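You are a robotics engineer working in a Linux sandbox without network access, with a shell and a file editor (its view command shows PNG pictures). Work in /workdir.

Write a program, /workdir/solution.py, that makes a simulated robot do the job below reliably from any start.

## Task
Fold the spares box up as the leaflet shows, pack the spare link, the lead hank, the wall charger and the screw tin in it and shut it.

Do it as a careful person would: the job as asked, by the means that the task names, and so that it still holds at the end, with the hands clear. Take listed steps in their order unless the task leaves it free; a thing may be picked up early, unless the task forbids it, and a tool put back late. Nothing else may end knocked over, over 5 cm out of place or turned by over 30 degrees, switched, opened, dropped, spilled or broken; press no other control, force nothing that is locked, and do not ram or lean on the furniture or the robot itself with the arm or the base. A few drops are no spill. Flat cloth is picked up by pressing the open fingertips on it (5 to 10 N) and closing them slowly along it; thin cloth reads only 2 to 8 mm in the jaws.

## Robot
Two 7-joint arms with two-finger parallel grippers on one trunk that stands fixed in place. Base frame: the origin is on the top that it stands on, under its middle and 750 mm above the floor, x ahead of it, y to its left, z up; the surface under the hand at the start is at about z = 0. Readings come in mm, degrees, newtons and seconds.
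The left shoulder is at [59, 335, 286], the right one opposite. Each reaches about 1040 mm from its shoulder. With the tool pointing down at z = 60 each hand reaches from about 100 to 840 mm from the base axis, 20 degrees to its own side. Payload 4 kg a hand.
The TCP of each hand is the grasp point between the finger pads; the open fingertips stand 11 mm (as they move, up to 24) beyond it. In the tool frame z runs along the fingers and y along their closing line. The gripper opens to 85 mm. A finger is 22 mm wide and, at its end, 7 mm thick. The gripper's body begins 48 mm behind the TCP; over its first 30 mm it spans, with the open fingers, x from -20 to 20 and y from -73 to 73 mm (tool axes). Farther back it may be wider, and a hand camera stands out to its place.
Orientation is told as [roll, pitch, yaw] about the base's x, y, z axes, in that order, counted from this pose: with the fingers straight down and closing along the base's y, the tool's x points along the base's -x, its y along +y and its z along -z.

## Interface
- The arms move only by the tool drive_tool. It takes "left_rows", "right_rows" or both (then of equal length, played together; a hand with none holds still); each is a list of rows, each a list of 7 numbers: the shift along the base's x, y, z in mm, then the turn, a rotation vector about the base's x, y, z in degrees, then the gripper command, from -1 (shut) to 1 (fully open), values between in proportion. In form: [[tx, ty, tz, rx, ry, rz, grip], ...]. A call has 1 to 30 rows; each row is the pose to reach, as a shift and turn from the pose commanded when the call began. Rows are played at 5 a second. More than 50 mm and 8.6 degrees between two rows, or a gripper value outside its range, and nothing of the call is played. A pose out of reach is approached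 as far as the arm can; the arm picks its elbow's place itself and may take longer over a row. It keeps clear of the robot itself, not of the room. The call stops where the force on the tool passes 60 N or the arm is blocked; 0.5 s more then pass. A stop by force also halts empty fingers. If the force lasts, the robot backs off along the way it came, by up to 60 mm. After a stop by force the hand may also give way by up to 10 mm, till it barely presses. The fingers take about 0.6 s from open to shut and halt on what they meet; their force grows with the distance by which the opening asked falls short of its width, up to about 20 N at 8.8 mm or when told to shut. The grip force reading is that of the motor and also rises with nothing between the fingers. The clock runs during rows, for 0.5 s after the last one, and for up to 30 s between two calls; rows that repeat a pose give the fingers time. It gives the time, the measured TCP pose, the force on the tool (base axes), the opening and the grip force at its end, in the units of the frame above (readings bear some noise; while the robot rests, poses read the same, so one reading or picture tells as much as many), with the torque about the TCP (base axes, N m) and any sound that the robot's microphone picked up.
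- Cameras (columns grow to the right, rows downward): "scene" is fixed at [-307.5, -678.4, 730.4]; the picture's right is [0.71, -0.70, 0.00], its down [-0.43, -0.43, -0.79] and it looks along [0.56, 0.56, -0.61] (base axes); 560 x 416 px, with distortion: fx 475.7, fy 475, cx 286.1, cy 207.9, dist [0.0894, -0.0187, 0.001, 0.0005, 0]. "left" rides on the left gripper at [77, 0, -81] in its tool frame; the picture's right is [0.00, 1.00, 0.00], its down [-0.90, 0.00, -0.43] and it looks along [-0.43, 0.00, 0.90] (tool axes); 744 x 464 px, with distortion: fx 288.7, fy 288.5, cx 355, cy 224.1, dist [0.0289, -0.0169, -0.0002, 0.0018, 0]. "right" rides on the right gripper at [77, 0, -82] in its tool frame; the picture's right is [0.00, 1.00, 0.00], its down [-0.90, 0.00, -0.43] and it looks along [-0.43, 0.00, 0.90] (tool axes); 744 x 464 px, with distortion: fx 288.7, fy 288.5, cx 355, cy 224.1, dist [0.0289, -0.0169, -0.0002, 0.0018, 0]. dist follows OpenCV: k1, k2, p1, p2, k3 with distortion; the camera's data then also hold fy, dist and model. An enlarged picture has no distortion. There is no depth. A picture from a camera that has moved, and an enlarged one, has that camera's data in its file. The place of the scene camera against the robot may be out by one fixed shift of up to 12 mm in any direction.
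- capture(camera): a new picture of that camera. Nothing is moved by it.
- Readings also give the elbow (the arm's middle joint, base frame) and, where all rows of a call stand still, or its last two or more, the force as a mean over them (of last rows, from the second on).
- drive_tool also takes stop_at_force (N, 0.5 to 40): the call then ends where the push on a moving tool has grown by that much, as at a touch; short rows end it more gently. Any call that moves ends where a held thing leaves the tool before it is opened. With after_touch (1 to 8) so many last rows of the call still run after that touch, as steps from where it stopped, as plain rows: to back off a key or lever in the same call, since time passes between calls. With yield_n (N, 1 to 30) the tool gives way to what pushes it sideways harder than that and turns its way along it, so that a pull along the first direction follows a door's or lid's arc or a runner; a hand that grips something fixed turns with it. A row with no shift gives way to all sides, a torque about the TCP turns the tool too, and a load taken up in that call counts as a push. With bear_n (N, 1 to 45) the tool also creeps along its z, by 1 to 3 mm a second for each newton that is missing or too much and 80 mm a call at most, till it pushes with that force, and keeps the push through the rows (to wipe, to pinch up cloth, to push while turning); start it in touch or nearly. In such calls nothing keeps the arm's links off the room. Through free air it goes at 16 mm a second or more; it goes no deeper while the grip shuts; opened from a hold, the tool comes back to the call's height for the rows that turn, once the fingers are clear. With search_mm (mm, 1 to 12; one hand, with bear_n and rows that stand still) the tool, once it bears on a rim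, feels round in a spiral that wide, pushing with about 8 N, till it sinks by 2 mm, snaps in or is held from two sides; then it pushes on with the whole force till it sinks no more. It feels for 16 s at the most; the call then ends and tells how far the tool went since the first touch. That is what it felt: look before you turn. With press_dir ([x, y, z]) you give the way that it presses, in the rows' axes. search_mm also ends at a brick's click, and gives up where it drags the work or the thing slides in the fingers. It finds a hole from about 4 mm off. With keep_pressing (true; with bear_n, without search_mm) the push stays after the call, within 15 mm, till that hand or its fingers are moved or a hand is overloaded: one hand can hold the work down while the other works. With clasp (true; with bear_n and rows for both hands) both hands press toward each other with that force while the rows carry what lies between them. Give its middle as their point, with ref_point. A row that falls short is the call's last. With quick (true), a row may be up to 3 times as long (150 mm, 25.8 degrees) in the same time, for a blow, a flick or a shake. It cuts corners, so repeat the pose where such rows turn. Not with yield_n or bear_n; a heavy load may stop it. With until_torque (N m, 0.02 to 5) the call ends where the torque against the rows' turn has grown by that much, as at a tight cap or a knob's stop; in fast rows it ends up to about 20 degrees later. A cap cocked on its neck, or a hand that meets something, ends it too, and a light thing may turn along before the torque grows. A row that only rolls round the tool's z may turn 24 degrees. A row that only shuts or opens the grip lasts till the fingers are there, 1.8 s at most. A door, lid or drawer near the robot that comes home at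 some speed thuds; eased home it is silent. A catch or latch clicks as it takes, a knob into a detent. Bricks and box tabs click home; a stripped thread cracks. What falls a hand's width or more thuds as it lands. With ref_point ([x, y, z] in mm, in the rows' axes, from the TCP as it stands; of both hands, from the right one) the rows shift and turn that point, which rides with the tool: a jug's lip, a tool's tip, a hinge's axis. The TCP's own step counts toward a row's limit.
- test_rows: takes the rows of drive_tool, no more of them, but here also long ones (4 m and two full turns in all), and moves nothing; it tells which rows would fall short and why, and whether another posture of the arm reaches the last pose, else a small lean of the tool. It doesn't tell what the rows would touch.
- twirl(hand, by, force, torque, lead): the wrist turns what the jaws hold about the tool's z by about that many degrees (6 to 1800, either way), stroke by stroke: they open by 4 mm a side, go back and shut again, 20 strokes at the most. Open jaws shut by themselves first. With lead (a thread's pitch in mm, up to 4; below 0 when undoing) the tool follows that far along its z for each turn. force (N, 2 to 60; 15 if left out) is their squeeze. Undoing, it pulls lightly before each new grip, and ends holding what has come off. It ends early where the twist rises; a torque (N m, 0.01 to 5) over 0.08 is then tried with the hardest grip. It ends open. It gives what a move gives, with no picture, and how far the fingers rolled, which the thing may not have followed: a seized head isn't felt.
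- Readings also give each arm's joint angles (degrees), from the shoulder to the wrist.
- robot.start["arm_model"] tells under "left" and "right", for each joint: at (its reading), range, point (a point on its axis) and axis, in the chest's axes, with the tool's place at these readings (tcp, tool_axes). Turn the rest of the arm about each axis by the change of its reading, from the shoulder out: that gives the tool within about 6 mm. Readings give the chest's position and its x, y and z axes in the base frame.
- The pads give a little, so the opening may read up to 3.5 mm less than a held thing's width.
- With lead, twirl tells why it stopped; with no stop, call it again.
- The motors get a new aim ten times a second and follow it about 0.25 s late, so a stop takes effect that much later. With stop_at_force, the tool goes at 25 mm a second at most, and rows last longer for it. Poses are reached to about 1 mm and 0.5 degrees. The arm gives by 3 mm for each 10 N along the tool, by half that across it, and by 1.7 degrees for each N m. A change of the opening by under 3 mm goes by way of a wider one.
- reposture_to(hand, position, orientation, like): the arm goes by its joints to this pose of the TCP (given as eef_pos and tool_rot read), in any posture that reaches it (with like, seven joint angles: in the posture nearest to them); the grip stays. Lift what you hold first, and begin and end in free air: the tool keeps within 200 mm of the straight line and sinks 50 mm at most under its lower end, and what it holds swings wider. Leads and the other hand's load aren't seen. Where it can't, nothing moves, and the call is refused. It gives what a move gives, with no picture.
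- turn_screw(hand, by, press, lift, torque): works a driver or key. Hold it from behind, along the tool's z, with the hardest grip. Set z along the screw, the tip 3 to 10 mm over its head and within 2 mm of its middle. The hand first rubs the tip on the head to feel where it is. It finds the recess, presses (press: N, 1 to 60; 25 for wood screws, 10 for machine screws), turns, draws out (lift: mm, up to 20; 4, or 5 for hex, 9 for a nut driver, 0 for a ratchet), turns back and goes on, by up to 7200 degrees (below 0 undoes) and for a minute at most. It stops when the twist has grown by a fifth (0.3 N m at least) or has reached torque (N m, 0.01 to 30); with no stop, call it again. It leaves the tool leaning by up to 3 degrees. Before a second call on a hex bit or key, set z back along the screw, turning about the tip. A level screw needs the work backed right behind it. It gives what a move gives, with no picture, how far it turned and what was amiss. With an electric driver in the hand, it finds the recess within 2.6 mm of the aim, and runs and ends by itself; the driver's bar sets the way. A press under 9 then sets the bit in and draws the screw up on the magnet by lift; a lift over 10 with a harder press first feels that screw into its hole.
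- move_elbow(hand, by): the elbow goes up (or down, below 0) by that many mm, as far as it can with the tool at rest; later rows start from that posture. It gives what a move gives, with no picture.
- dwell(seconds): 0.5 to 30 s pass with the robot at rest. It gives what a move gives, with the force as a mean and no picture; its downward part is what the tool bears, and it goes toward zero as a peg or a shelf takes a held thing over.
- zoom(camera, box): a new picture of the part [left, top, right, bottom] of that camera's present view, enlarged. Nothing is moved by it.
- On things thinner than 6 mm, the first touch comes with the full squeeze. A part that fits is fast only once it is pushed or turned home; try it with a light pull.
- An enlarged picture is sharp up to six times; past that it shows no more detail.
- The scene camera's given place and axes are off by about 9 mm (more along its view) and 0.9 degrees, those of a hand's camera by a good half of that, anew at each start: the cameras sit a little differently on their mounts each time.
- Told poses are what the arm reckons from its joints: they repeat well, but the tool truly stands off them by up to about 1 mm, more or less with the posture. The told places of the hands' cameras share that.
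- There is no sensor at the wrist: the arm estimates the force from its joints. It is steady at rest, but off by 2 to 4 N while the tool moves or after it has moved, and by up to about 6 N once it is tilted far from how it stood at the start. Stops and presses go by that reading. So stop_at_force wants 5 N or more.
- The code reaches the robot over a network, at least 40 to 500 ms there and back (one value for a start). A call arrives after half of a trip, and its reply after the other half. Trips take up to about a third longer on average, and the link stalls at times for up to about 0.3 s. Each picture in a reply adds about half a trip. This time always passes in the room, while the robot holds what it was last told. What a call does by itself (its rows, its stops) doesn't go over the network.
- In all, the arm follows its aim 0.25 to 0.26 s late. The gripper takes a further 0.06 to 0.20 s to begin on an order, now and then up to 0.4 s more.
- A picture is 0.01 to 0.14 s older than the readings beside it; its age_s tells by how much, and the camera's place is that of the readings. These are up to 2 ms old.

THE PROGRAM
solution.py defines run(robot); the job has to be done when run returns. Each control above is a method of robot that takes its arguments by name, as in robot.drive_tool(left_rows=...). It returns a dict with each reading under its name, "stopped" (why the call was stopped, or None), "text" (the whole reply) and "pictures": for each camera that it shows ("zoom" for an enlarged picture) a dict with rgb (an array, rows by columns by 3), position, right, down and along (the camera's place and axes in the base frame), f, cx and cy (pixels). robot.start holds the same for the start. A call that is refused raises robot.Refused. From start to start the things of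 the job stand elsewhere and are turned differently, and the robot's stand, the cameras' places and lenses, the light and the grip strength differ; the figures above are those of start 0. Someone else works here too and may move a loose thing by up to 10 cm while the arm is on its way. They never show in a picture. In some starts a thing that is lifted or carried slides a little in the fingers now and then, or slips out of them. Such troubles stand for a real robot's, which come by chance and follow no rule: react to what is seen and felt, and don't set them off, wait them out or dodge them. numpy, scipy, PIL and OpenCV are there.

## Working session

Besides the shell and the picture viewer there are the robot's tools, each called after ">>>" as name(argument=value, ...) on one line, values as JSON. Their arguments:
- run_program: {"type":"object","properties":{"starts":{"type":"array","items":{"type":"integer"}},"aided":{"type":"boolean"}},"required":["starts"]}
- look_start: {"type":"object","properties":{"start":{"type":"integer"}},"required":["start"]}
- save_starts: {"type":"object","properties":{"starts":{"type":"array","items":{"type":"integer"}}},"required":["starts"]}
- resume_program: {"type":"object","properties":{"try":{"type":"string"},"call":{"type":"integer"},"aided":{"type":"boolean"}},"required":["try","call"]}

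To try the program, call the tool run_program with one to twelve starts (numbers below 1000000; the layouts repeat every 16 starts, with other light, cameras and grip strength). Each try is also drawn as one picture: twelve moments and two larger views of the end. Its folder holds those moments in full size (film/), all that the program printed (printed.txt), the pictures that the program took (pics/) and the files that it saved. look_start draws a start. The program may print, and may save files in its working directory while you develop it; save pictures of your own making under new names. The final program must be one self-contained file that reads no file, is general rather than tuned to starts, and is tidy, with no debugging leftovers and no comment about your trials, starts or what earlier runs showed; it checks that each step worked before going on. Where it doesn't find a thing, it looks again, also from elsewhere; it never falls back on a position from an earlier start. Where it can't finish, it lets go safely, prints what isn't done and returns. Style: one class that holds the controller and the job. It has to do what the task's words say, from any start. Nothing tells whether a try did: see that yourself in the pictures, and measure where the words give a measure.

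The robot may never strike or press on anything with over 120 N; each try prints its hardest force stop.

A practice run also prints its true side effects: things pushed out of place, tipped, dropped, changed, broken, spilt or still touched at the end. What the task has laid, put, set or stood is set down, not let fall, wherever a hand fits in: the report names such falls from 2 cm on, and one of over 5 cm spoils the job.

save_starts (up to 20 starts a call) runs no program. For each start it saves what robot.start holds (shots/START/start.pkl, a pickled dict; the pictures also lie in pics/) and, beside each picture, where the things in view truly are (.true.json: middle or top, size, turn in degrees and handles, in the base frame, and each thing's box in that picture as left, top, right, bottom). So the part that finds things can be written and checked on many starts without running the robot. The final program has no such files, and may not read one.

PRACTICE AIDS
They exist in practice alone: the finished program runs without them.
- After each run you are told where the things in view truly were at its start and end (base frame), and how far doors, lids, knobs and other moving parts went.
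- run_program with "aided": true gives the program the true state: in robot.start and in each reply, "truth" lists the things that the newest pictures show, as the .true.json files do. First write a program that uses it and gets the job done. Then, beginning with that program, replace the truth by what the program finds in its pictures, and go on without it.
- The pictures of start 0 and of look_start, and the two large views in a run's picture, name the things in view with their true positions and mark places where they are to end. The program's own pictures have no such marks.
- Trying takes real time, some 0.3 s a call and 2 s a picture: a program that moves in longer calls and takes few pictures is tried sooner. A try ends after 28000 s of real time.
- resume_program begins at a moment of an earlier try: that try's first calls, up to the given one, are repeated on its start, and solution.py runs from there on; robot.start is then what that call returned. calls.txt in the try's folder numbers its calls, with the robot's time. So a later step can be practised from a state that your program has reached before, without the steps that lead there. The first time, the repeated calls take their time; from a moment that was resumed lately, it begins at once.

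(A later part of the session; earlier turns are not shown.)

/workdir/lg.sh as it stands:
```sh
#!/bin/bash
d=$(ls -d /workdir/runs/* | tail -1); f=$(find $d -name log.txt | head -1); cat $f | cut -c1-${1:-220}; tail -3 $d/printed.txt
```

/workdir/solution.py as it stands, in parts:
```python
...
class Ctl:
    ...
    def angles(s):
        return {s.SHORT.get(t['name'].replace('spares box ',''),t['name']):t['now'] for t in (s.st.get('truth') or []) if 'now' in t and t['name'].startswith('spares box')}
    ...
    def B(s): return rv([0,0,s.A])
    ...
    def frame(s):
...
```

```bash
mkdir -p /workdir/src; cd /workdir/src; cat > a_head.py <<'EOF'
"""Fold the spares box from its flat blank, pack it and shut it.

Lengths are in mm, angles in degrees. The box frame has its origin under the middle of the
floor, u toward the lid and v to the left of that; a box pose is (x, y, direction of u).
A hand pose is (x, y, z, yaw, lean_x, lean_y, opening), where the lean tells how far the wrist
tilts toward x and y.
"""
import itertools
from collections import namedtuple

import cv2
import numpy as np
from scipy.optimize import least_squares
from scipy.spatial.transform import Rotation

HANDS = ('left', 'right')
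SIGN = {'left': 1, 'right': -1}
OTHER = {'left': 'right', 'right': 'left'}
TOOL_DOWN = np.diag([-1.0, 1.0, -1.0])
WRIST_BACK = 309.5          # from the TCP to the middle of the wrist
LEAST_REACH = 248           # the arm cannot bring its wrist nearer to its shoulder
YAW_RANGE = (-25, 255)      # of the left hand; the right one mirrors it
TRAVEL_Z = 250

# The blank: where its creases lie and how wide its panels are.
CARD = 3.0
END = 66.6                  # floor middle to the front and back creases
SIDE = 96.45                # floor middle to the side creases
EAR = 63.2                  # floor middle to the ear creases
WALL = 38.0
LID = 123.0
WING, WING_WIDTH = 92.0, 28.0
FLAP_WIDTH = 29.6
FRONT_WIDTH = 79.7          # front wall, wall top and inner wall together
RIM = 41.0                  # height of the finished walls

# A piece of two-handed work, in the box frame: ways to do it (each a list of strokes), spots
# where the other hand may hold the box down, and balls that the moving card sweeps through.
Work = namedtuple('Work', 'ways spots swept')


class Trouble(Exception):
    """A step could not be done as meant."""


class Slipped(Trouble):
    """What the hand carried has left it."""


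def sin(a):
    return np.sin(np.radians(a))


def cos(a):
    return np.cos(np.radians(a))


def wrap(a, period=360):
    return (a + period / 2) % period - period / 2


def turn(vector):
    """Matrix of a rotation vector, or matrices of many."""
    return Rotation.from_rotvec(np.radians(vector)).as_matrix()


def spin(points, a):
    """Plane points turned about the origin."""
    return np.asarray(points, float) @ np.array([[cos(a), sin(a)], [-sin(a), cos(a)]])


def to_base(points, frame):
    """Points (plane or spatial) of a frame (x, y, angle) in the base frame."""
    points = np.array(points, float)
    points[..., :2] = spin(points[..., :2], frame[2]) + frame[:2]
    return points


def from_base(points, frame):
    return spin(np.asarray(points, float)[..., :2] - frame[:2], -frame[2])


def tool_axes(poses):
    poses = np.asarray(poses, float)
    zero = np.zeros(poses.shape[:-1])
    lean = turn(np.stack([-poses[..., 5], poses[..., 4], zero], -1))
    return lean @ turn(np.stack([zero, zero, poses[..., 3]], -1)) @ TOOL_DOWN


def tip_length(opening):
    """How far the fingertips stand beyond the TCP."""
    return np.sqrt(57.5 ** 2 - (opening / 2 - 5.6) ** 2) - 33.1


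def tip_pose(tip, yaw, lean=(0, 0), opening=0, pad=(0, 0)):
    """The pose with the middle of the fingertips at tip, or the pad that lies toward pad."""
    pose = np.array([0, 0, 0, yaw, *lean, opening], float)
    axes = tool_axes(pose)
    offset = np.sign(axes[:2, 1] @ pad) * opening / 2
    pose[:3] = np.asarray(tip) - axes @ [0, offset, tip_length(opening)]
    return pose


def placed(hand, poses, frame):
    """Poses of a frame in the base frame, their yaw wound into the hand's range."""
    poses = to_base(poses, frame)
    poses[..., 4:6] = spin(poses[..., 4:6], frame[2])
    middle = SIGN[hand] * np.mean(YAW_RANGE)
    poses[..., 3] = middle + wrap(poses[..., 3] + frame[2] - middle)
    return poses


def changed(pose, **values):
    pose = np.array(pose, float)
    for name, value in values.items():
        pose[('x', 'y', 'z', 'yaw', 'lean_x', 'lean_y', 'opening').index(name)] = value
    return pose


def in_steps(start, poses, step=35.0):
    """Rows along the poses, none too long or too sharply turned."""
    rows = []
    for pose in np.asarray(poses, float):
        change = pose - start
        count = int(max(np.linalg.norm(change[:3]) / step, np.linalg.norm(change[3:6]) / 7.5) - 1e-6) + 1
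        rows += [np.append(start[:6] + change[:6] * k / count, pose[6]) for k in range(1, count + 1)]
        start = pose
    return np.array(rows)


def hand_balls(poses):
    """Balls (x, y, z, radius) that enclose the hand, its camera and the wrist at each pose."""
    poses = np.atleast_2d(np.asarray(poses, float))
    opening = poses[:, 6]
    share, tip = opening / 85, tip_length(opening)
    balls = [(0, 0, -105, 40), (0, 0, -145, 46), (0, 0, -190, 47), (0, 0, -235, 47), (0, 0, -280, 48),
             (0, 0, -320, 52), (-40, 0, -85, 22), (-40, 0, -108, 22), (80, 0, -93, 24), (52, 0, -108, 12)]
    for side in (1, -1):
        balls += [(0, side * (opening / 2 + 4), tip - 11, 11), (0, side * (opening / 2 + 4), tip - 30, 12),
                  (0, side * 15, -65, 25), (55, side * 25, -160, 28),
                  (0, side * (20 + 42 * share), -22 - 18 * share, 15),
                  (0, side * (36 + 26 * share), -42 - 19 * share, 15),
                  (0, side * (52 + 10 * share), -62 - 20 * share, 15)]
    balls = np.stack([np.stack(np.broadcast_arrays(*ball, opening)[:4], -1) for ball in balls], 1)
    balls[..., :3] = poses[:, None, :3] + np.einsum('nij,nkj->nki', tool_axes(poses), balls[..., :3])
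    return balls


def gaps(balls, others):
    """For each set of balls, its least distance from any of the others."""
    others = others.reshape(-1, 4)
    flat = balls.reshape(-1, 4)
    square = (flat[:, :3] ** 2).sum(1)[:, None] + (others[:, :3] ** 2).sum(1) - 2 * flat[:, :3] @ others[:, :3].T
    apart = (np.sqrt(np.maximum(square, 0)) - others[:, 3]).min(1) - flat[:, 3]
    return apart.reshape(balls.shape[:-1]).min(-1)


def wrists(poses):
    return poses[..., :3] - WRIST_BACK * tool_axes(poses)[..., 2]


def outside(points, frame, size):
    """How far plane points lie outside a rectangle about a frame's origin (below 0 inside)."""
    over = np.abs(from_base(points, frame)) - np.asarray(size[:2]) / 2
    return np.linalg.norm(np.maximum(over, 0), axis=-1) + np.minimum(over.max(-1), 0)


def along_outline(corners, step):
    """Points along a closed outline."""
    corners = np.asarray(corners, float)
    return np.vstack([np.linspace(a, b, int(np.linalg.norm(b - a) / step) + 1, endpoint=False)
                      for a, b in zip(corners, np.roll(corners, -1, 0))])


def mirrored(half):
    return [*half, *[(u, -v) for u, v in half[::-1]]]
EOF
cat > c_ctl.py <<'EOF'


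class BoxJob:
    """The controller of both arms and the job that it does."""

    def __init__(self, robot):
        self.robot = robot
        self.state = robot.start
        self.aim = {}                   # the pose last commanded to each hand
        for hand in HANDS:
            self.aim[hand] = np.array([0, 0, 0, 0, 0, 0, min(self.state[hand + '_gripper_width'], 85.0)])
            self.aim[hand] = self.measured(hand)
        self.heard = ''
        self.box = None                 # pose of the box
        self.angles = dict.fromkeys(CREASES, 0.0)
        self.things = {}                # pose of each thing that lies on the table
        self.leaflet = None
        self.wall_x = np.inf

    # ------------------------------------------------------------------ moving the arms

    def measured(self, hand):
        axes = Rotation.from_euler('xyz', self.state[hand + '_tool_rot'], degrees=True).as_matrix()
        up = axes[:, 2]
        lean = np.degrees(np.arccos(np.clip(up[2], -1, 1))) * up[:2] / max(np.linalg.norm(up[:2]), 1e-9)
        level = turn([lean[1], -lean[0], 0]) @ axes
        last = self.aim[hand]
        yaw = last[3] + wrap(np.degrees(np.arctan2(level[1, 0], level[0, 0])) - last[3])
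        return np.array([*self.state[hand + '_eef_pos'], yaw, *lean, last[6]])

    def rows(self, hand, poses):
        start = self.aim[hand]
        turns = Rotation.from_matrix(tool_axes(poses) @ tool_axes(start).T).as_rotvec(degrees=True)
        return np.column_stack([poses[:, :3] - start[:3], turns, poses[:, 6] / 42.5 - 1]).tolist()

    def go(self, hand, poses, step=35.0, carrying=False, **options):
        """Lead a hand along the poses. True if a touch that was asked for has ended the move."""
        path = in_steps(self.aim[hand], poses, step)
        other, kept = OTHER[hand], self.aim[OTHER[hand]]
        while len(path):
            part = path[:20]
            rows = {hand + '_rows': self.rows(hand, part)}
            if self.aim[other] is not kept:
                rows[other + '_rows'] = self.rows(other, np.tile(kept, (len(part), 1)))
            self.state = self.robot.drive_tool(**rows, **options)
            text, stopped = self.state['text'], self.state['stopped']
            self.heard += ' '.join(line for line in text.splitlines() if line.startswith('heard'))
            if not stopped and 'short by' not in text:
                self.aim[hand], self.aim[other], path = part[-1], kept, path[20:]
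                continue
            self.aim = {each: self.measured(each) for each in HANDS}
            if not stopped:
                raise Trouble(f'the {hand} arm cannot reach its pose')
            if 'held thing left' in stopped:
                if carrying:
                    raise Slipped(f'the {hand} hand has lost what it held')
                row = int(stopped.split('row ')[1].split()[0])
                self.aim[hand][6] = part[row - 1, 6]
                path = in_steps(self.aim[hand], path[row - 1:], step)
            elif 'stop_at_force' in options:
                return True
            else:
                raise Trouble(stopped)
        return False

    def room(self, hand, poses, balls=None):
        """For each pose, the least room between the hand and the robot, the wall or the leaflet."""
        poses = np.atleast_2d(poses)
        balls = hand_balls(poses) if balls is None else balls
        x, y, z, radius = np.moveaxis(balls, -1, 0)
        room = np.minimum(np.hypot(x, y) - np.where(z - radius < 100, 38, 22), self.wall_x - x)
        room = np.minimum(room, np.hypot(np.hypot(x - 60, np.abs(y) - 330), np.maximum(z - 300, 0)) - 52)
        if self.leaflet is not None:
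            beside = outside(balls[..., :2], self.leaflet, LEAFLET)
            above = z - LEAFLET[2]
            room = np.minimum(room, np.where(above > 0, np.hypot(np.maximum(beside, 0), above), beside))
        reach = np.linalg.norm(wrists(poses) - [60, 330 * SIGN[hand], 286], axis=1) - LEAST_REACH
        yaw = SIGN[hand] * poses[:, 3]
        twist = np.where((yaw < YAW_RANGE[0]) | (yaw > YAW_RANGE[1]), -np.inf, np.inf)
        return np.min([(room - radius).min(1), reach, twist], axis=0)

    def route_room(self, hand, poses, start=None):
        """The least room along a route, the other hand counted."""
        path = in_steps(self.aim[hand] if start is None else start, poses, 20)
        balls = hand_balls(path)
        return min(self.room(hand, path, balls).min(), gaps(balls, hand_balls(self.aim[OTHER[hand]])).min())

    def home(self, hand):
        return np.array([150, 205 * SIGN[hand], TRAVEL_Z, 0, 0, 0, 0.0])

    def travel(self, hand, goal):
        """Go up, across and down to a pose, by the first route that has room."""
        start = self.aim[hand]
        routes = []
        for height in (TRAVEL_Z, 340):
            height = max(height, start[2], goal[2])
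            up, over = changed(start, z=height), changed(goal, z=height)
            routes.append([up, over, goal])
            for x, y in itertools.product((150, 260, 350), (200, 110)):
                place = dict(x=x, y=y * SIGN[hand])
                routes.append([up, changed(up, **place), changed(over, **place), over, goal])
        ends = min(self.route_room(hand, [start]), self.route_room(hand, [goal], goal), 6)
        best = max(routes, key=lambda route: min(self.route_room(hand, route), ends - 1))
        if self.route_room(hand, best) < min(ends, 0) - 6:
            raise Trouble(f'the {hand} hand has no free way')
        self.go(hand, best, 45)

    def go_home(self, *hands):
        for hand in hands or HANDS:
            if np.abs(self.aim[hand] - self.home(hand))[:6].max() > 2:
                self.travel(hand, self.home(hand))

    # ------------------------------------------------------------------ working on the box

    def footprint(self):
        """Points round the card as it now stands, in the box frame."""
        corners = np.vstack([panel[:, :2] for panel in panels(self.angles)])
        return along_outline(cv2.convexHull(corners.astype(np.float32))[:, 0], 12)

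    def box_room(self, footprint, box):
        points = to_base(footprint, box)
        room = self.wall_x - points[:, 0].max()
        if self.leaflet is not None:
            room = min(room, outside(points, self.leaflet, LEAFLET).min())
        return room

    def choices(self, work):
        """Each way to do the work with all its poses, and the holds that stay out of its way."""
        holds = np.array([tip_pose(spot, yaw, lean) for spot in work.spots for yaw in range(0, 360, 45)
                          for lean in itertools.product((0, -8, 8, -16, 16), repeat=2)])
        hold_balls = hand_balls(holds)
        clear = gaps(hold_balls, work.swept) > 0 if len(work.swept) else np.ones(len(holds), bool)
        holds, hold_balls = holds[clear], hold_balls[clear]
        choices = []
        for strokes in work.ways:
            poses = np.vstack(strokes)
            poses = np.vstack([poses, *[changed(poses[k], z=max(z, poses[k, 2])) for k in (0, -1) for z in (90, 170)]])
            poses = poses[np.unique(np.round(poses / 9), axis=0, return_index=True)[1]]
            apart = gaps(hold_balls, hand_balls(poses))
            keep = apart > 5
            if keep.any():
                choices.append((strokes, poses, holds[keep], hold_balls[keep], apart[keep]))
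        return choices

    def cast(self, choices, box, margin):
        """The best (hand, strokes, hold) with the box at this pose, or None."""
        best, top = None, -np.inf
        for rank, (strokes, poses, holds, hold_balls, apart) in enumerate(choices):
            for hand in HANDS:
                path = placed(hand, poses, box)
                room = self.room(hand, path).min()
                if room < margin:
                    continue
                held = placed(OTHER[hand], holds, box)
                own_side = (SIGN[hand] * wrists(path)[:, 1]).min() - SIGN[hand] * wrists(held)[:, 1] - 40
                rooms = np.min([self.room(OTHER[hand], held, to_base(hold_balls, box)), apart + 3, own_side], axis=0)
                scores = np.minimum(np.minimum(rooms, room), 20) - 0.4 * np.hypot(*holds[:, 4:6].T) - 0.3 * rank
                scores[rooms < margin] = -np.inf
                if scores.max() > top:
                    best, top = (hand, strokes, holds[scores.argmax()]), scores.max()
        return best

    def stage_for(self, choices, wanted):
        """The box pose nearest to the wanted one at which the work can be done."""
        footprint = self.footprint()
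        shifts = np.array(list(itertools.product(range(-100, 101, 10), range(-80, 91, 10), (0, -8, 8))), float)
        for shift in shifts[np.argsort(np.linalg.norm(shifts * [1, 1, 3], axis=1), kind='stable')]:
            box = wanted + shift
            if self.box_room(footprint, box) >= 8 and self.cast(choices, box, 8):
                return box
        raise Trouble('there is no room to work on the box')

    def set_up(self, work, wanted):
        """Bring the box to where the work can be done and clear the table round it."""
        choices = self.choices(work)
        for _ in range(4):
            cast = abs(wrap(self.box[2] - wanted[2])) < 90 and self.cast(choices, self.box, 2)
            if not cast:
                self.move_box(self.stage_for(choices, wanted))
            elif not self.clear_table([self.box], np.vstack(cast[1])):
                return cast
            self.see_box()
        raise Trouble('the box does not come to rest where it can be worked on')

    def perform(self, work, wanted):
        """One hand holds the box down while the other makes the strokes."""
        hand, strokes, hold = self.set_up(work, wanted)
        holder = OTHER[hand]
        hold = placed(holder, hold, self.box)
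        self.travel(holder, changed(hold, z=hold[2] + 10))
        self.go(holder, [changed(hold, z=hold[2] + dz) for dz in (3, -2, -7, -12.5)])
        self.travel(hand, placed(hand, strokes[0][0], self.box))
        box, anchor = self.box, self.measured(holder)[:2]
        for stroke in strokes:
            self.go(hand, placed(hand, stroke, self.box))
            self.box = box + np.append(self.measured(holder)[:2] - anchor, 0)     # it slides with the holder
        self.go_home(hand, holder)

    def move_box(self, goal):
        """Pinch a raised side and slide the box; to turn it round, lift it over the things."""
        swing = wrap(goal[2] - self.box[2])
        raised = [side for side, name in ((1, 'left side'), (-1, 'right side')) if self.angles[name] > 55]
        if not raised:
            return self.drag_box(goal)
        lift = 32 if abs(swing) > 90 else 0
        pivot = np.array([95.0, 0]) if lift else np.zeros(2)
        best, top = None, -np.inf
        for swing in ([swing, swing - 360 * np.sign(swing)] if lift else [swing]):
            boxes = self.box_path(goal, swing, pivot)
            for hand, side, u, yaw, lean in itertools.product(HANDS, raised, (35, 0, -30), (0, 180), (0, 10, -10)):
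                grip = tip_pose([u, side * SIDE, 12], yaw, (lean, 0))
                path = np.array([placed(hand, grip, box) for box in boxes])
                path[:, 3] = path[0, 3] + boxes[:, 2] - boxes[0, 2]
                room = self.route_room(hand, [changed(pose, opening=36) for pose in path], path[0])
                score = min(room, 20) - 0.4 * abs(lean) - 0.05 * abs(u - 35)
                if room > 0 and score > top:
                    best, top = (hand, grip, side, boxes, path), score
        if best is None:
            raise Trouble('no hand can move the box')
        hand, grip, side, boxes, path = best
        if self.clear_table(boxes[-1:] if lift else boxes):
            return
        lean_out = 12 * cos(self.angles['left side' if side > 0 else 'right side'])

        def astride(pose, box, opening):
            shift = spin([0, side * (opening / 12 + lean_out / 2)], box[2])
            return changed(pose, x=pose[0] + shift[0], y=pose[1] + shift[1], opening=opening)

        self.travel(hand, astride(path[0], boxes[0], 36))
        self.go(hand, [astride(path[0], boxes[0], 18), path[0], path[0], path[0]])
        width = self.state[hand + '_gripper_width']
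        if not 0.5 < width < 7:
            self.go(hand, [changed(path[0], opening=36)])
            self.go_home(hand)
            raise Trouble('the hand has missed the side of the box')
        path[:, 2] += lift
        end = changed(path[-1], z=path[-1, 2] - lift)
        self.go(hand, [*path, end], 15, carrying=True)
        self.box = np.array(goal, float)
        self.go(hand, [astride(end, goal, 18), astride(end, goal, 36), astride(end, goal, 36)])
        self.go_home(hand)

    def box_path(self, goal, swing, pivot):
        """Box poses on the way to the goal. A long swing is made where the lid passes the post."""
        start, end = to_base(pivot, self.box), to_base(pivot, goal)
        if abs(swing) > 90:
            far = np.array([max(end[0], 255), end[1]])
            keys = [(*start, 0), (*far, 0), (*far, swing), (*end, swing)]
        else:
            keys = [(*start, 0), (*end, swing)]
        path = np.vstack([np.linspace(a, b, int(np.abs(np.subtract(b, a)).max() / 6) + 2) for a, b in zip(keys, keys[1:])])
        return np.array([(*(place[:2] - spin(pivot, self.box[2] + place[2])), self.box[2] + place[2]) for place in path])

    def drag_box(self, goal):
        """Press both fingertips on the flat blank and slide it."""
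        goal = np.array([*goal[:2], self.box[2] + np.clip(wrap(goal[2] - self.box[2]), -10, 10)])
        boxes = self.box_path(goal, goal[2] - self.box[2], np.zeros(2))
        if self.clear_table(boxes):
            return
        options = [(hand, np.array([placed(hand, tip_pose([u, 0, CARD - 4], yaw, opening=60), box) for box in boxes]))
                   for hand in HANDS for u in (45, 0) for yaw in (0, 180)]
        hand, path = max(options, key=lambda option: min(self.route_room(*option, option[1][0]), 20))
        self.travel(hand, changed(path[0], z=path[0, 2] + 10))
        self.go(hand, [changed(path[0], z=path[0, 2] + 4), *path])
        self.box = goal
        self.go_home(hand)
EOF
cat > d_ops.py <<'EOF'

    # ------------------------------------------------------------------ the strokes of each fold

    @staticmethod
    def across(crease, out, camera, roll=0):
        """A maker of poses whose outer pad (or inner one) is x outside a crease and z above the table."""
        out = np.array(out, float)
        yaw = np.degrees(np.arctan2(out[1], out[0])) + 90 * camera

        def at(x, z, opening=60, lean=4.8, pad=1):
            return tip_pose([*(crease + x * out), z], yaw, lean * out + roll * spin(out, 90), opening, pad * out)
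        return at

    @staticmethod
    def prise(at, width, bite):
        """Strokes that press a pad on a panel's edge and take it up by friction, half way."""
        return [[at(width + 6, z) for z in (9, 3, -0.8, -0.8)] + [at(width + x, -0.8) for x in np.linspace(3, -bite, 6)],
                [at((width - bite) * cos(a), (width - 3) * sin(a) - 0.8) for a in (4, 10, 17, 24, 31, 38, 45)]]

    def panel_work(self, creases, out, width, most, spots):
        """Prise a panel up, get under it and bend it far over, so that it springs back to upright."""
        ways = []
        for roll, crease, camera in itertools.product((0, 4, -4), creases, (1, -1)):
            at = self.across(crease, out, camera, roll)
            r = width - 7

            def over(a, push=0):
                return at(r * cos(a) + 1.5 * sin(a), 1.5 + r * sin(a) - 1.5 * cos(a) - push, 46)

            ways.append([
                *self.prise(at, width, 13),
                [at(0.8 * width, 0.45 * width), at(width + 4, 8), at(width + 5, 3, 46), at(width + 5, 2, 46)],
                [at(width * cos(a) - 2, max(2, width * sin(a) - 11), 46) for a in range(20, 81, 10)] + [at(1.5, r - 2, 46)],
                [*map(over, np.linspace(100, most, 6)), over(most, 7), over(most, 7)],
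                [*map(over, np.linspace(most - 15, 90, 5)), at(12, r, 46), at(14, r + 22, 46)]])
        return Work(ways, spots, [])

    def side_work(self, side):
        return self.panel_work([(u, side * SIDE) for u in (45, 20, -20, -45)], (0, side), WALL, 160,
                               [(u, -side * 50, CARD) for u in (-20, 0, 20)])

    def wing_work(self, side):
        return self.panel_work([(u, side * WING) for u in (176, 160)], (0, side), WING_WIDTH, 170,
                               [(u, -side * 50, CARD) for u in (165, 185)])

    def flap_work(self):
        return self.panel_work([(END + WALL + LID, v) for v in (40, -40)], (1, 0), FLAP_WIDTH, 170,
                               [(u, v, CARD) for u in (165, 180) for v in (-50, 50)])

    def ear_work(self, side, end):
        """Sweep an ear round with the shut fingers, well past square."""
        ways = []
        for tilt, yaw in itertools.product(((0, 0), (0, -5), (0, -12), (8, -8), (-8, -8), (10, -15), (-10, -15)), (0, 180)):
            def at(a, r=35):
                return tip_pose([end * (EAR + r * cos(a)), side * (102 - r * sin(a)), 24], yaw, (tilt[0], side * tilt[1]))
            ways.append([[at(-48, 44), *map(at, range(-30, 121, 15))], [*map(at, (90, 70, 50, 35))]])
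        return Work(ways, [(u, -side * v, CARD) for u in (0, 35, -35) for v in (45, 62)], [])

    def front_work(self, strokes):
        ways = [strokes(self.across((-END, v), (-1, 0), camera)) for v in (32, -32, 10, -10) for camera in (1, -1)]
        return Work(ways, [(u, v, CARD) for u in (0, 18) for v in (-30, 30, -55, 55)], [])

    def curl_work(self):
        """Break the two creases of the wall top, so that the inner wall can be rolled later."""
        def strokes(at):
            return [self.prise(at, FRONT_WIDTH, 6)[0],
                    [at(*p) for p in ((73, 3), (72, 8), (70, 14), (67, 20), (63, 25), (58, 29), (52, 33))],
                    [at(*p) for p in ((62, 27), (74, 18), (84, 10), (86, 3))],
                    [at(*p) for p in ((76, 3), (68, 7), (60, 13), (52, 18), (46, 22), (40, 26))],
                    [at(*p) for p in ((36, 28), (32, 29), (28, 28), (24, 27), (21, 24), (18, 21), (16, 18))],
                    [at(*p) for p in ((18, 21), (28, 28), (42, 26), (56, 22))]]
        return self.front_work(strokes)

    def roll_work(self):
        """Raise the front wall, roll the inner wall over the ears, squeeze it in and press the tabs home."""
        def strokes(at):
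            def middle(z, opening):
                return at(-3.3, z, opening, 0, 0)
            return [[at(54, 20), at(54, 5), at(54, -0.8), *self.prise(at, 41, 11)[0][3:]],
                    self.prise(at, 41, 11)[1],
                    [at(x, z, 60, lean) for x, z, lean in ((20, 28, 7), (15, 31, 10), (11, 33, 13), (8, 35, 16), (4, 37, 19),
                                                           (1, 39, 22), (-2, 40, 23), (-5, 41, 24), (-9, 42, 24))],
                    [at(-9, 42, opening, 24) for opening in (55, 50, 46, 42, 38, 34, 34)],
                    [at(*p, -1) for p in ((-39, 53, 34, 18), (-38, 51, 34, 12), (-37, 49, 34, 6), (-36, 47, 34, 0))],
                    [at(*p, 0, -1) for p in ((-35, 46, 38), (-34, 45, 42), (-33, 44, 45), (-32, 42, 45), (-31, 38, 45))],
                    [at(*p, 0, -1) for p in ((-30, 33, 42), (-29, 28, 38), (-27, 23, 34), (-24, 18, 30))],
                    [at(*p, 0, -1) for p in ((-22, 14, 26), (-19, 11, 22), (-14, 10, 16), (-14, 10, 16))],
                    [middle(11, opening) for opening in (8, 0, 0, 0)],
                    [middle(11, 16), middle(11, 16), middle(11, 24), middle(52, 24), middle(52, 0), middle(52, 0)],
                    [middle(z, 0) for z in (46, 42, 39, 36, 33, 33, 40, 52)]]
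        return self.front_work(strokes)

    @staticmethod
    def lid_sweep(wall, lid):
        """Balls along the far edge of the lid and its flap, for pairs of back wall and lid angles."""
        wall, both = np.asarray(wall, float), np.add(wall, lid)
        root = np.column_stack([END + WALL * cos(wall), WALL * sin(wall)])
        edge = root + LID * np.column_stack([cos(both), sin(both)])
        tip = edge + 22 * np.column_stack([cos(both + 85), sin(both + 85)])
        return np.array([(u, v, z, 10) for u, z in np.vstack([edge, tip]) for v in np.linspace(-84, 84, 9)])

    def raise_work(self):
        """Take the lid up by its far edge until the back wall stands, and let it sink back."""
        length = WALL + LID + 1.5
        ways = []
        for v, camera in itertools.product((55, -55), (1, -1)):
            at = self.across((END, v), (1, 0), camera)

            def arc(a):
                bite = np.interp(a, (15, 40), (7, 0))
                return at((length - bite) * cos(a) + 1.5 * sin(a), 1 + length * sin(a) - np.interp(a, (20, 50), (0, 12)))

            ways.append([[at(length + x, z) for x, z in ((11, 12), (11, 1), (5, 1), (0, 1), (-4, 1), (-7, 1))],
                         [*map(arc, (1.5, 3, 5, 8, 11, 15, 20, 25, 30))],
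                         [*map(arc, range(36, 91, 6)), arc(93)],
                         [*map(arc, range(84, 35, -8)), at(length * cos(36) + 8, length * sin(36))]])
        return Work(ways, [(u, v, CARD) for u in (-20, -35) for v in (-50, 50)], self.lid_sweep(range(60, 96, 5), 0))

    def shut_work(self):
        """Swing the lid up and over, draw it back so that the flap goes in, and press it home."""
        ways = []
        length = WALL + LID
        rest = self.angles['back wall']
        for v, camera in itertools.product((40, -40), (1, -1)):
            at = self.across((END, v), (1, 0), camera)

            def behind(a):
                return at(length * cos(a) + 1.5, length * sin(a) - 12, 42, 0)

            def on_top(e, back=0, r=LID - 14, push=0):
                return at(back - r * cos(e) + 1.5 * sin(e), WALL + 1.5 + r * sin(e) + 1.5 * cos(e) - push, 42, 0)

            ways.append([[at(length * cos(rest) + 16, length * sin(rest) - 12, 42, 0), *map(behind, np.linspace(rest, 90, 8))],
                         [*map(on_top, range(84, 35, -6))],
                         [on_top(e, back, r) for e, back, r in ((32, 3, 102), (28, 6, 95), (24, 10, 88), (20, 14, 84))],
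                         [on_top(e, 14, 84) for e in (17, 14, 11, 8, 5)],
                         [on_top(e, back, 84) for e, back in ((3, 10), (2, 5), (1, 0))],
                         [on_top(0, -2, 84, 3), on_top(0, -5, 84, 5)],
                         [on_top(0, -2, 84, 0), on_top(0, -2, 84, -20)]])
        return Work(ways, [(-END - 2, v, RIM) for v in (-80, 80)], self.lid_sweep([90] * 9, range(0, 81, 10)))
EOF
cat > b_model.py <<'EOF'


# Each crease: the crease that carries it, a point on it and the way from it to its panel, and
# that panel's outline; all as on the flat blank. The floor is carried by nothing.
FLOOR = mirrored([(-END, 97), (END, 97)])
CREASES = {
    'front wall': (None, (-END, 0), (-1, 0), mirrored([(-104.5, 97.3), (-END, 97.3)])),
    'wall top': ('front wall', (-104.5, 0), (-1, 0), mirrored([(-111.1, 92.7), (-104.5, 92.7)])),
    'inner wall': ('wall top', (-111.1, 0), (-1, 0), mirrored([(-146.3, 90), (-111.1, 92.7)])),
    'back wall': (None, (END, 0), (1, 0), mirrored([(END, 97.3), (104.5, 97.3)])),
    'lid': ('back wall', (104.5, 0), (1, 0), mirrored([(104.5, WING), (227.5, WING)])),
    'lid flap': ('lid', (227.5, 0), (1, 0), mirrored([(227.5, 87), (257.1, 80)])),
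}
for _name, _side in (('left', 1), ('right', -1)):
    for _part, _parent, _point, _out, _outline in (
            ('side', None, (0, SIDE), (0, 1), [(-EAR, SIDE), (-EAR, 134.7), (EAR, 134.7), (EAR, SIDE)]),
            ('front ear', _name + ' side', (-EAR, 0), (-1, 0), [(-EAR, 99), (-112, 99), (-112, 122), (-92.5, 132.5), (-EAR, 132.5)]),
            ('back ear', _name + ' side', (EAR, 0), (1, 0), [(EAR, 100), (EAR, 133), (89.5, 133), (109, 123.5), (109, 100)]),
            ('lid wing', 'lid', (0, WING), (0, 1), [(111, WING), (144, 120), (209, 120), (220, WING)])):
        CREASES[f'{_name} {_part}'] = (_parent, *[np.multiply(p, (1, _side)) for p in (_point, _out, _outline)])

LEAFLET = (193.0, 420.0, 268.0)


def panels(angles, depth=CARD / 2):
    """The panels' outlines in the box frame with the creases at these angles, at a depth in the card."""
    frames = {None: (np.eye(3), np.zeros(3))}
    outlines = [np.column_stack([FLOOR, [depth] * len(FLOOR)])]
    for name, (parent, point, out, outline) in CREASES.items():
        axes, origin = frames[parent]
        point = np.array([*point, CARD / 2])
        bend = turn(np.multiply((out[1], -out[0], 0), angles[name]))
        frames[name] = axes, origin = axes @ bend, origin + axes @ (point - bend @ point)
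        outlines.append(np.column_stack([outline, [depth] * len(outline)]) @ axes.T + origin)
    return outlines
EOF
cat > z_dev.py <<'EOF'


import builtins, time
def print(*a):
    with open('log.txt','a') as f: builtins.print(*a,file=f)
np.set_printoptions(suppress=True,precision=1,linewidth=200)
SHORT={'left side':'SL','right side':'SR','left front ear':'eLF','right front ear':'eRF','left back ear':'eLB','right back ear':'eRB','front wall':'h1','wall top':'h2','inner wall':'h3','back wall':'BW','lid':'lid','lid flap':'flap','left lid wing':'WL','right lid wing':'WR'}
class Dev(BoxJob):
    verbose=True
    def __init__(s,robot):
        super().__init__(robot); s.truth={}; s.last={}; s.note(s.state); s.infold=False
    def resume(s,yaws,openings=(0,0)):
        for h,y,w in zip(HANDS,yaws,openings): s.aim[h][3]=y; s.aim[h]=s.measured(h); s.aim[h][6]=w
    def note(s,r):
        s.now=set()
        for t in r.get('truth') or []: n=t['name'].replace('spares box ',''); s.truth[n]=t; s.now.add(n)
    def true_box(s):
        L={'spares box':(0,0),'back wall':(66.6,0),'front wall':(-66.6,0),'left side':(0,96.45),'right side':(0,-96.45)}
        for n,q,par in (('lid',(104.5,0),['back wall']),('lid flap',(227.5,0),['back wall','lid'])):
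            if all(k in s.truth and abs(s.truth[k]['now'])<2 for k in par): L[n]=q
        ks=[k for k in L if k in s.now]
        if len(ks)<2: return None
        A=np.array([L[k] for k in ks],float); P=np.array([s.truth[k].get('pivot',s.truth[k]['centre'])[:2] for k in ks])
        a=np.degrees(np.angle((((P-P.mean(0))@[1,1j])*np.conj((A-A.mean(0))@[1,1j])).sum()))
        return np.array([*(P.mean(0)-spin(A.mean(0),a)),a])
    def go(s,hand,poses,step=35.,carrying=False,**o):
        n=len(s.heard)
        try: return super().go(hand,poses,step,carrying,**o)
        finally:
            r=s.state; s.note(r)
            a={SHORT[k]:s.truth[k]['now'] for k in s.now if k in SHORT}
            ch=' '.join('%s=%.0f'%(k,v) for k,v in sorted(a.items()) if abs(v-s.last.get(k,0))>1.9 and not s.last.__setitem__(k,v))
            b=s.true_box()
            if b is not None and not np.allclose(s.last.get('box',0),b,atol=1.5): s.last['box']=b; ch+=' box'+str(b)
            m=s.measured(hand); B=s.box if s.box is not None else np.zeros(3)
            g=lambda v:'('+','.join('%.0f'%x for x in v)+')'
            F=np.array(r[hand+'_wrist_force']); e=m[:3]-s.aim[hand][:3]
            if s.verbose and (m[2]<240 or ch or r['stopped']): print('%4.0f %s p%s e%s F%s w%.0f g%.0f'%(r['time'],hand[0],g([*from_base(m,B),m[2]]),g([*spin(e[:2],-B[2]),e[2]]),g([*spin(F[:2],-B[2]),F[2]]),r[hand+'_gripper_width'],r[hand+'_grip_force']),(r['stopped'] or '')[:70],s.heard[n:],'>>',ch)
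    def set_up(s,work,wanted):
        t=time.process_time(); c=super().set_up(work,wanted)
        print('  cast',c[0],'start',c[1][0][0],'hold',c[2],'box',s.box,'cpu %.1f'%(time.process_time()-t)); return c
    def move_box(s,goal):
        print('  move box',s.box,'->',goal); return super().move_box(goal)
    def snap(s,p=(0,0,20),r=160):
        cam=s.robot.capture(camera='scene')['pictures']['scene']; d=to_base(p,s.box)-cam['position']
        u,v=[cam['f']*(d@cam[k])/(d@cam['along'])+cam[c] for k,c in (('right','cx'),('down','cy'))]
        s.robot.zoom(camera='scene',box=[int(max(u-r*.7,0)),int(max(v-r*.6,0)),int(u+r*.7),int(v+r*.4)])
class Aided(Dev):
    def see_box(s):
        s.note(s.robot.capture(camera='scene'))
        b=s.true_box()
        if b is not None: s.box=b
        for k in CREASES:
            if k in s.truth: s.angles[k]=s.truth[k]['now']
        t=s.truth.get('box leaflet')
        if t: s.leaflet=np.array([*t['centre'][:2],t['yaw']+90])
        if s.wall_x==np.inf and abs(s.box[2])<90 and t: s.wall_x=490
    def clear_table(s,boxes,poses=None): return False
EOF
cat > /workdir/mk2.sh <<'EOF'
#!/bin/bash
cd /workdir/src; cat [a-y]_*.py z_dev.py "$@" > ../solution.py; python3 -m pyflakes ../solution.py 2>/dev/null | head
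EOF
chmod +x /workdir/mk2.sh
cat > t1.py <<'EOF'
def run(robot):
    c=Aided(robot); c.resume((90,-135)); c.go_home(); c.leaflet=np.array([368,-372,3.]); c.wall_x=490
    c.angles.update({'left side':89,'right side':89,'front wall':89,'wall top':87,'inner wall':92,'left front ear':89,'right front ear':89,'left back ear':70,'right back ear':70})
    c.see_box(); W=np.array([168,22,0.])
    for w in (c.wing_work(1),c.wing_work(-1),c.flap_work(),c.raise_work()):
        c.perform(w,W); c.see_box(); print({SHORT[k]:v for k,v in c.angles.items()})
    c.snap((60,0,40),220)
EOF
cd ..; ./mk2.sh t1.py; python3 -c "
import json,glob
for t in json.load(open(glob.glob('shots/9/pics/*scene.true.json')[0]))['things']:
    if not t['name'].startswith('spares box'): print(t)
" | cut -c1-260
```

```text
{'name': 'spare link', 'centre': [132.0, 222.0, 8.0], 'size': [109.0, 19.0, 16.0], 'yaw': 3.0, 'tilt': 0, 'foot_top_z': [0.0, 17.0], 'box': [94, 327, 147, 373]}
{'name': 'lead hank', 'centre': [270.0, 171.0, 11.0], 'size': [92.0, 33.0, 22.0], 'yaw': -3.0, 'tilt': 0, 'foot_top_z': [0.0, 22.0], 'box': [91, 284, 129, 315]}
{'name': 'wall charger', 'centre': [55.0, -198.0, 11.0], 'size': [44.0, 34.0, 22.0], 'yaw': -120.0, 'tilt': 0, 'foot_top_z': [0.0, 22.0], 'box': [367, 263, 386, 279]}
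{'name': 'screw tin', 'centre': [130.0, -263.0, 9.0], 'size': [35.0, 35.0, 18.0], 'yaw': -68.0, 'tilt': 0, 'foot_top_z': [0.0, 18.0], 'box': [352, 245, 370, 261]}
{'name': 'box leaflet', 'centre': [368.0, -372.0, 133.0], 'size': [420.0, 193.0, 265.0], 'yaw': -87.0, 'tilt': 0, 'foot_top_z': [0.0, 265.0], 'box': [219, 101, 391, 249]}
```

>>> resume_program(try="036_start9", call=93, aided=true)

```text
start 9: the program ran to its end; ended at 332 s after 62 calls; force stops 0; side effects: none; picture: runs/038_start9/film.png
truly, at the start (base frame, mm): spares box middle [200.0, -16.0, 2.0], turned -96.0 degrees; spare link middle [132.0, 222.0, 8.0], turned 3.0 degrees; spares box inside top [201.0, -16.0, 3.0], turned -96.0 degrees; lead hank middle [270.0, 171.0, 11.0], turned -3.0 degrees; wall charger middle [55.0, -198.0, 11.0], turned -120.0 degrees; screw tin middle [130.0, -263.0, 9.0], turned -68.0 degrees; box leaflet middle [368.0, -372.0, 133.0], turned -87.0 degrees; spares box right lid wing middle [357.0, -139.0, 2.0], turned to 0.0 degrees (shut 90.0, open 0.0); spares box left lid wing middle [379.0, 72.0, 2.0], turned to 0.0 degrees (shut 90.0, open 0.0); spares box left back ear middle [296.0, 90.0, 2.0], turned to 0.0 degrees (shut 90.0, open 0.0); spares box right back ear middle [272.0, -140.0, 2.0], turned to 0.0 degrees (shut 90.0, open 0.0); spares box lid flap middle [441.0, -41.0, 2.0], turned to 0.0 degrees (shut 90.0, open 0.0); spares box lid middle [365.0, -33.0, 2.0], turned to -0.0 degrees (shut 90.0, open 0.0); spares box back wall middle [285.0, -25.0, 2.0], turned to -0.0 degrees (shut 90.0, open 0.0); spares box left side middle [212.0, 99.0, 2.0], turned to 0.0 degrees (shut 90.0, open 0.0); spares box right side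 middle [188.0, -131.0, 2.0], turned to 0.0 degrees (shut 90.0, open 0.0)
truly, at the end (base frame, mm): spares box middle [157.0, 21.0, 2.0], turned -89.0 degrees; spare link middle [217.0, 210.0, 8.0], turned 2.0 degrees; spares box inside top [159.0, 21.0, 3.0], turned -89.0 degrees; lead hank middle [270.0, 171.0, 11.0], turned -3.0 degrees; wall charger middle [55.0, -198.0, 11.0], turned -120.0 degrees; screw tin middle [130.0, -263.0, 9.0], turned -68.0 degrees; spares box left side middle [156.0, 118.0, 21.0], turned to 88.6 degrees (shut 90.0, open 0.0); spares box right side middle [158.0, -75.0, 21.0], turned to 89.7 degrees (shut 90.0, open 0.0); spares box left back ear middle [227.0, 98.0, 21.0], turned to 70.2 degrees (shut 90.0, open 0.0); spares box right front ear middle [94.0, -53.0, 21.0], turned to 89.5 degrees (shut 90.0, open 0.0); spares box right back ear middle [228.0, -54.0, 20.0], turned to 71.6 degrees (shut 90.0, open 0.0); spares box wall top middle [93.0, 21.0, 40.0], turned to 86.6 degrees (shut 90.0, open 0.0); spares box inner wall middle [97.0, 21.0, 21.0], turned to 92.3 degrees (shut 90.0, open 0.0); spares box front wall middle [90.0, 20.0, 21.0], turned to 89.2 degrees (shut 90.0, open 0.0); spares box left lid wing middle [325.0, 115.0, 16.0], turned to 89.7 degrees (shut 90.0, open 0.0); box leaflet middle [370.0, -374.0, 133.0], turned -87.0 degrees
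truly, parts that move: spares box right lid wing turns from 90 (shut) to 0 (open) degrees: 0 at the start, 0 to 172 on the way, 90 at the end; spares box left lid wing turns from 90 (shut) to 0 (open) degrees: 0 at the start, 0 to 172 on the way, 89.7 at the end; spares box left back ear turns from 90 (shut) to 0 (open) degrees: 0 at the start, 0 to 70.3 on the way, 70.2 at the end; spares box right back ear turns from 90 (shut) to 0 (open) degrees: 0 at the start, 0 to 71.7 on the way, 71.6 at the end; spares box lid flap turns from 90 (shut) to 0 (open) degrees: 0 at the start, 0 to 4.2 on the way, 0 at the end; spares box lid turns from 90 (shut) to 0 (open) degrees: -0 at the start, -0.1 to 0.3 on the way, -0.1 at the end; spares box back wall turns from 90 (shut) to 0 (open) degrees: -0 at the start, -0.3 to 0.1 on the way, 0.1 at the end; spares box left side turns from 90 (shut) to 0 (open) degrees: 0 at the start, 0 to 88.6 on the way, 88.6 at the end
```

```bash
cd /workdir; ./lg.sh
```

```text
 169 l p(150,205,251) e(-0,0,1) F(0,-1,-1) w0 g31   >> SL=89 SR=89 eLB=70 eLF=89 eRB=72 eRF=89 h1=89 h2=87 h3=92 box[223.8  33.2  -1.1]
  cast left start [160.   97.7  30.4   0.    0.    4.8  60. ] hold [165.  -53.4  26.9 225.    0.   -8.    0. ] box [223.9  33.2  -1.1] cpu 0.5
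 183 r p(164,-53,36) e(-1,0,-1) F(-1,-2,0) w0 g28   >> 
 185 r p(164,-54,27) e(-1,-0,13) F(-7,-6,31) w0 g29   >> 
 188 l p(161,98,30) e(1,0,-1) F(-1,0,0) w61 g0   >> 
 191 l p(160,90,20) e(-0,12,-1) F(0,21,2) w63 g10   >> 
 193 l p(160,83,40) e(-0,8,1) F(1,15,5) w63 g8   >> WL=41
 194 l p(160,104,26) e(0,0,0) F(-0,-1,0) w46 g0   >> WL=17
 197 l p(159,75,42) e(-1,3,-0) F(-0,5,-0) w47 g2   >> WL=81
 199 l p(159,51,27) e(-1,0,4) F(-3,2,9) w47 g2   >> WL=172
 201 l p(160,86,67) e(0,1,1) F(-1,-0,-1) w46 g0   >> WL=90
{'h1': 89.2, 'h2': 86.6, 'h3': 92.3, 'BW': -0.2, 'lid': 0.2, 'flap': 0.2, 'SL': 88.6, 'eLF': 89.4, 'eLB': 70.3, 'WL': 89.7, 'SR': 88.6, 'eRF': 89.4, 'eRB': 71.7, 'WR': 0.4}
  cast right start [160.  -97.7  30.4   0.    0.   -4.8  60. ] hold [165.   53.4  26.9  45.    0.    8.    0. ] box [223.9  32.2  -1.1] cpu 0.6
 215 l p(165,53,36) e(-0,-0,-1) F(0,0,0) w0 g32   >> 
 216 l p(165,53,26) e(-0,-0,12) F(-5,4,29) w0 g30   >> 
 221 r p(159,-97,29) e(-1,0,-1) F(-0,-1,-2) w60 g0   >> 
 224 r p(159,-91,20) e(-1,-12,-0) F(2,-19,5) w63 g11   >> 
 226 r p(158,-85,36) e(-2,-10,-2) F(0,-17,3) w62 g9   >> WR=32 box[224.4  35.2  -1.6]
 228 r p(158,-103,25) e(-2,1,-1) F(-1,-1,-1) w46 g0   >> WR=12
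 230 r p(159,-74,42) e(-1,-2,-0) F(1,-5,1) w46 g2   >> WR=82
 232 r p(159,-51,28) e(-1,-0,5) F(-1,-5,12) w47 g3   >> WR=172
 234 r p(159,-85,66) e(-1,0,-0) F(-1,-1,-1) w46 g0   >> WR=90
{'h1': 89.2, 'h2': 86.6, 'h3': 92.3, 'BW': -0.2, 'lid': 0.2, 'flap': 0.3, 'SL': 88.6, 'eLF': 89.4, 'eLB': 70.3, 'WL': 89.7, 'SR': 88.6, 'eRF': 89.4, 'eRB': 71.7, 'WR': 90.1}
  move box [224.4  35.3  -1.5] -> [158.  22.   0.]
 248 l p(35,-99,36) e(-0,0,-0) F(2,-0,1) w36 g0   >> 
 249 l p(35,-96,36) e(0,1,0) F(1,-1,1) w3 g35   >> 
 253 l p(-29,-111,37) e(-0,-0,0) F(0,-1,0) w3 g35   >>  box[157.7  21.1   0. ]
 254 l p(35,-100,36) e(-0,0,0) F(-0,0,0) w36 g0   >> 
  cast left start [234.9  41.4  30.4  90.    4.8   4.   60. ] hold [158.4 -56.6  25.3   0.  -16.  -16.    0. ] box [157.9  21.7  -0. ] cpu 1.4
 262 r p(157,-56,35) e(-2,0,-1) F(-0,-1,2) w0 g32   >> 
 263 r p(157,-57,28) e(-1,-0,15) F(-7,-8,39) w0 g30   >> 
 268 l p(235,42,31) e(0,0,0) F(1,0,1) w60 g0   >> 
 271 l p(225,43,23) e(10,2,2) F(15,1,0) w62 g6   >> flap=4
 273 l p(211,42,39) e(-0,0,-0) F(1,-1,-2) w60 g0   >> flap=0
 274 l p(241,42,25) e(0,0,-0) F(-1,0,1) w46 g0   >> 
 277 l p(208,42,44) e(-0,0,-0) F(1,0,-0) w46 g0   >> 
 279 l p(185,42,26) e(0,0,2) F(-0,0,6) w46 g0   >> 
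 281 l p(221,42,68) e(0,1,0) F(1,-0,-2) w46 g0   >> 
{'h1': 89.2, 'h2': 86.6, 'h3': 92.3, 'BW': -0.3, 'lid': 0.3, 'flap': 0.3, 'SL': 88.6, 'eLF': 89.4, 'eLB': 70.3, 'WL': 89.7, 'SR': 89.7, 'eRF': 89.5, 'eRB': 71.7, 'WR': 90.0}
  cast left start [211.8  55.   33.4  90.    4.8   0.   60. ] hold [-23.4 -50.   26.9 135.   -8.    0.    0. ] box [156.9  20.7   0.6] cpu 0.3
 302 r p(-25,-50,35) e(-1,-0,-2) F(-0,-0,-0) w0 g32   >> 
 304 r p(-24,-50,27) e(-1,-0,13) F(1,-8,39) w0 g30   >> 
 308 l p(212,56,33) e(0,1,-0) F(-1,-1,2) w60 g0   >> 
 310 l p(194,56,23) e(0,1,1) F(3,1,2) w61 g1   >> 
 313 l p(177,55,100) e(-0,0,0) F(1,-2,-1) w60 g0   >> 
 316 l p(31,56,173) e(-0,1,1) F(1,0,1) w60 g0   >> 
 318 l p(178,56,117) e(0,1,-0) F(-1,1,-0) w60 g0   >> 
{'h1': 89.2, 'h2': 86.6, 'h3': 92.3, 'BW': 0.1, 'lid': -0.1, 'flap': 0.0, 'SL': 88.6, 'eLF': 89.4, 'eLB': 70.2, 'WL': 89.7, 'SR': 89.7, 'eRF': 89.5, 'eRB': 71.6, 'WR': 90.0}
```

```bash
cd /workdir; awk '$2>250 && $2<266' runs/038*/calls.txt; ls src
```

```text
126 252.7 s drive_tool
127 254.0 s drive_tool
128 257.3 s drive_tool
129 257.6 s capture
130 261.9 s drive_tool
131 263.4 s drive_tool
a_head.py
b_model.py
c_ctl.py
d_ops.py
t1.py
z_dev.py
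```

```bash
cd /workdir/src; python3 - <<'EOF'
s=open('a_head.py').read()
s=s.replace("""ways to do it (each a list of strokes), spots
# where the other hand may hold the box down, and balls that the moving card sweeps through.""","""ways to do it (each a cost and a list of strokes),
# spots where the other hand may hold the box down, and balls that the moving card sweeps through.""")
open('a_head.py','w').write(s)
s=open('c_ctl.py').read()
s=s.replace("for strokes in work.ways:","for cost, strokes in work.ways:")
s=s.replace("choices.append((strokes, poses,","choices.append((cost, strokes, poses,")
s=s.replace("for rank, (strokes, poses, holds, hold_balls, apart) in enumerate(choices):","for cost, strokes, poses, holds, hold_balls, apart in choices:")
s=s.replace("- 0.3 * rank","- cost")
open('c_ctl.py','w').write(s)
s=open('d_ops.py').read()
s=s.replace("def panel_work(self, creases, out, width, most, spots):","def panel_work(self, creases, out, width, most, spots, rolls=(0,), bite=13):")
s=s.replace("for roll, crease, camera in itertools.product((0, 4, -4), creases, (1, -1)):","for roll, (rank, crease), camera in itertools.product(rolls, enumerate(creases), (1, -1)):")
s=s.replace("""            ways.append([
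                *self.prise(at, width, 13),""","""            ways.append((5 * abs(roll) + rank, [
                *self.prise(at, width, bite),""")
s=s.replace("at(14, r + 22, 46)]])","at(14, r + 22, 46)]]))")
s=s.replace("[(u, -side * 50, CARD) for u in (-20, 0, 20)])","[(u, -side * 50, CARD) for u in (-20, 0, 20)])")
s=s.replace("ways.append([[at(-48, 44), *map(at, range(-30, 121, 15))], [*map(at, (90, 70, 50, 35))]])","ways.append((0.5 * np.hypot(*tilt), [[at(-48, 44), *map(at, range(-30, 121, 15))], [*map(at, (90, 70, 50, 35))]]))")
s=s.replace("ways = [strokes(self.across((-END, v), (-1, 0), camera)) for v","ways = [(0, strokes(self.across((-END, v), (-1, 0), camera))) for v")
s=s.replace("ways.append([[at(length + x, z)","ways.append((0, [[at(length + x, z)").replace("length * sin(36))]])","length * sin(36))]]))")
s=s.replace("ways.append([[at(length * cos(rest)","ways.append((0, [[at(length * cos(rest)").replace("on_top(0, -2, 84, -20)]])","on_top(0, -2, 84, -20)]]))")
open('d_ops.py','w').write(s)
EOF
cat > t1.py <<'EOF'
def run(robot):
    c=Aided(robot); c.resume((0,0)); c.leaflet=np.array([368,-372,3.]); c.wall_x=490
    c.angles.update({'left side':89,'right side':89,'front wall':89,'wall top':87,'inner wall':92,'left front ear':89,'right front ear':89,'left back ear':70,'right back ear':70})
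    c.see_box(); W=np.array([158,22,0.])
    for w in (c.flap_work(),c.raise_work()):
        c.perform(w,W); c.see_box(); print({SHORT[k]:v for k,v in c.angles.items()})
        if c.angles['lid flap']<50: return
    c.snap((60,0,40),220)
EOF
cd ..; ./mk2.sh t1.py
```

```text
(no output)
```

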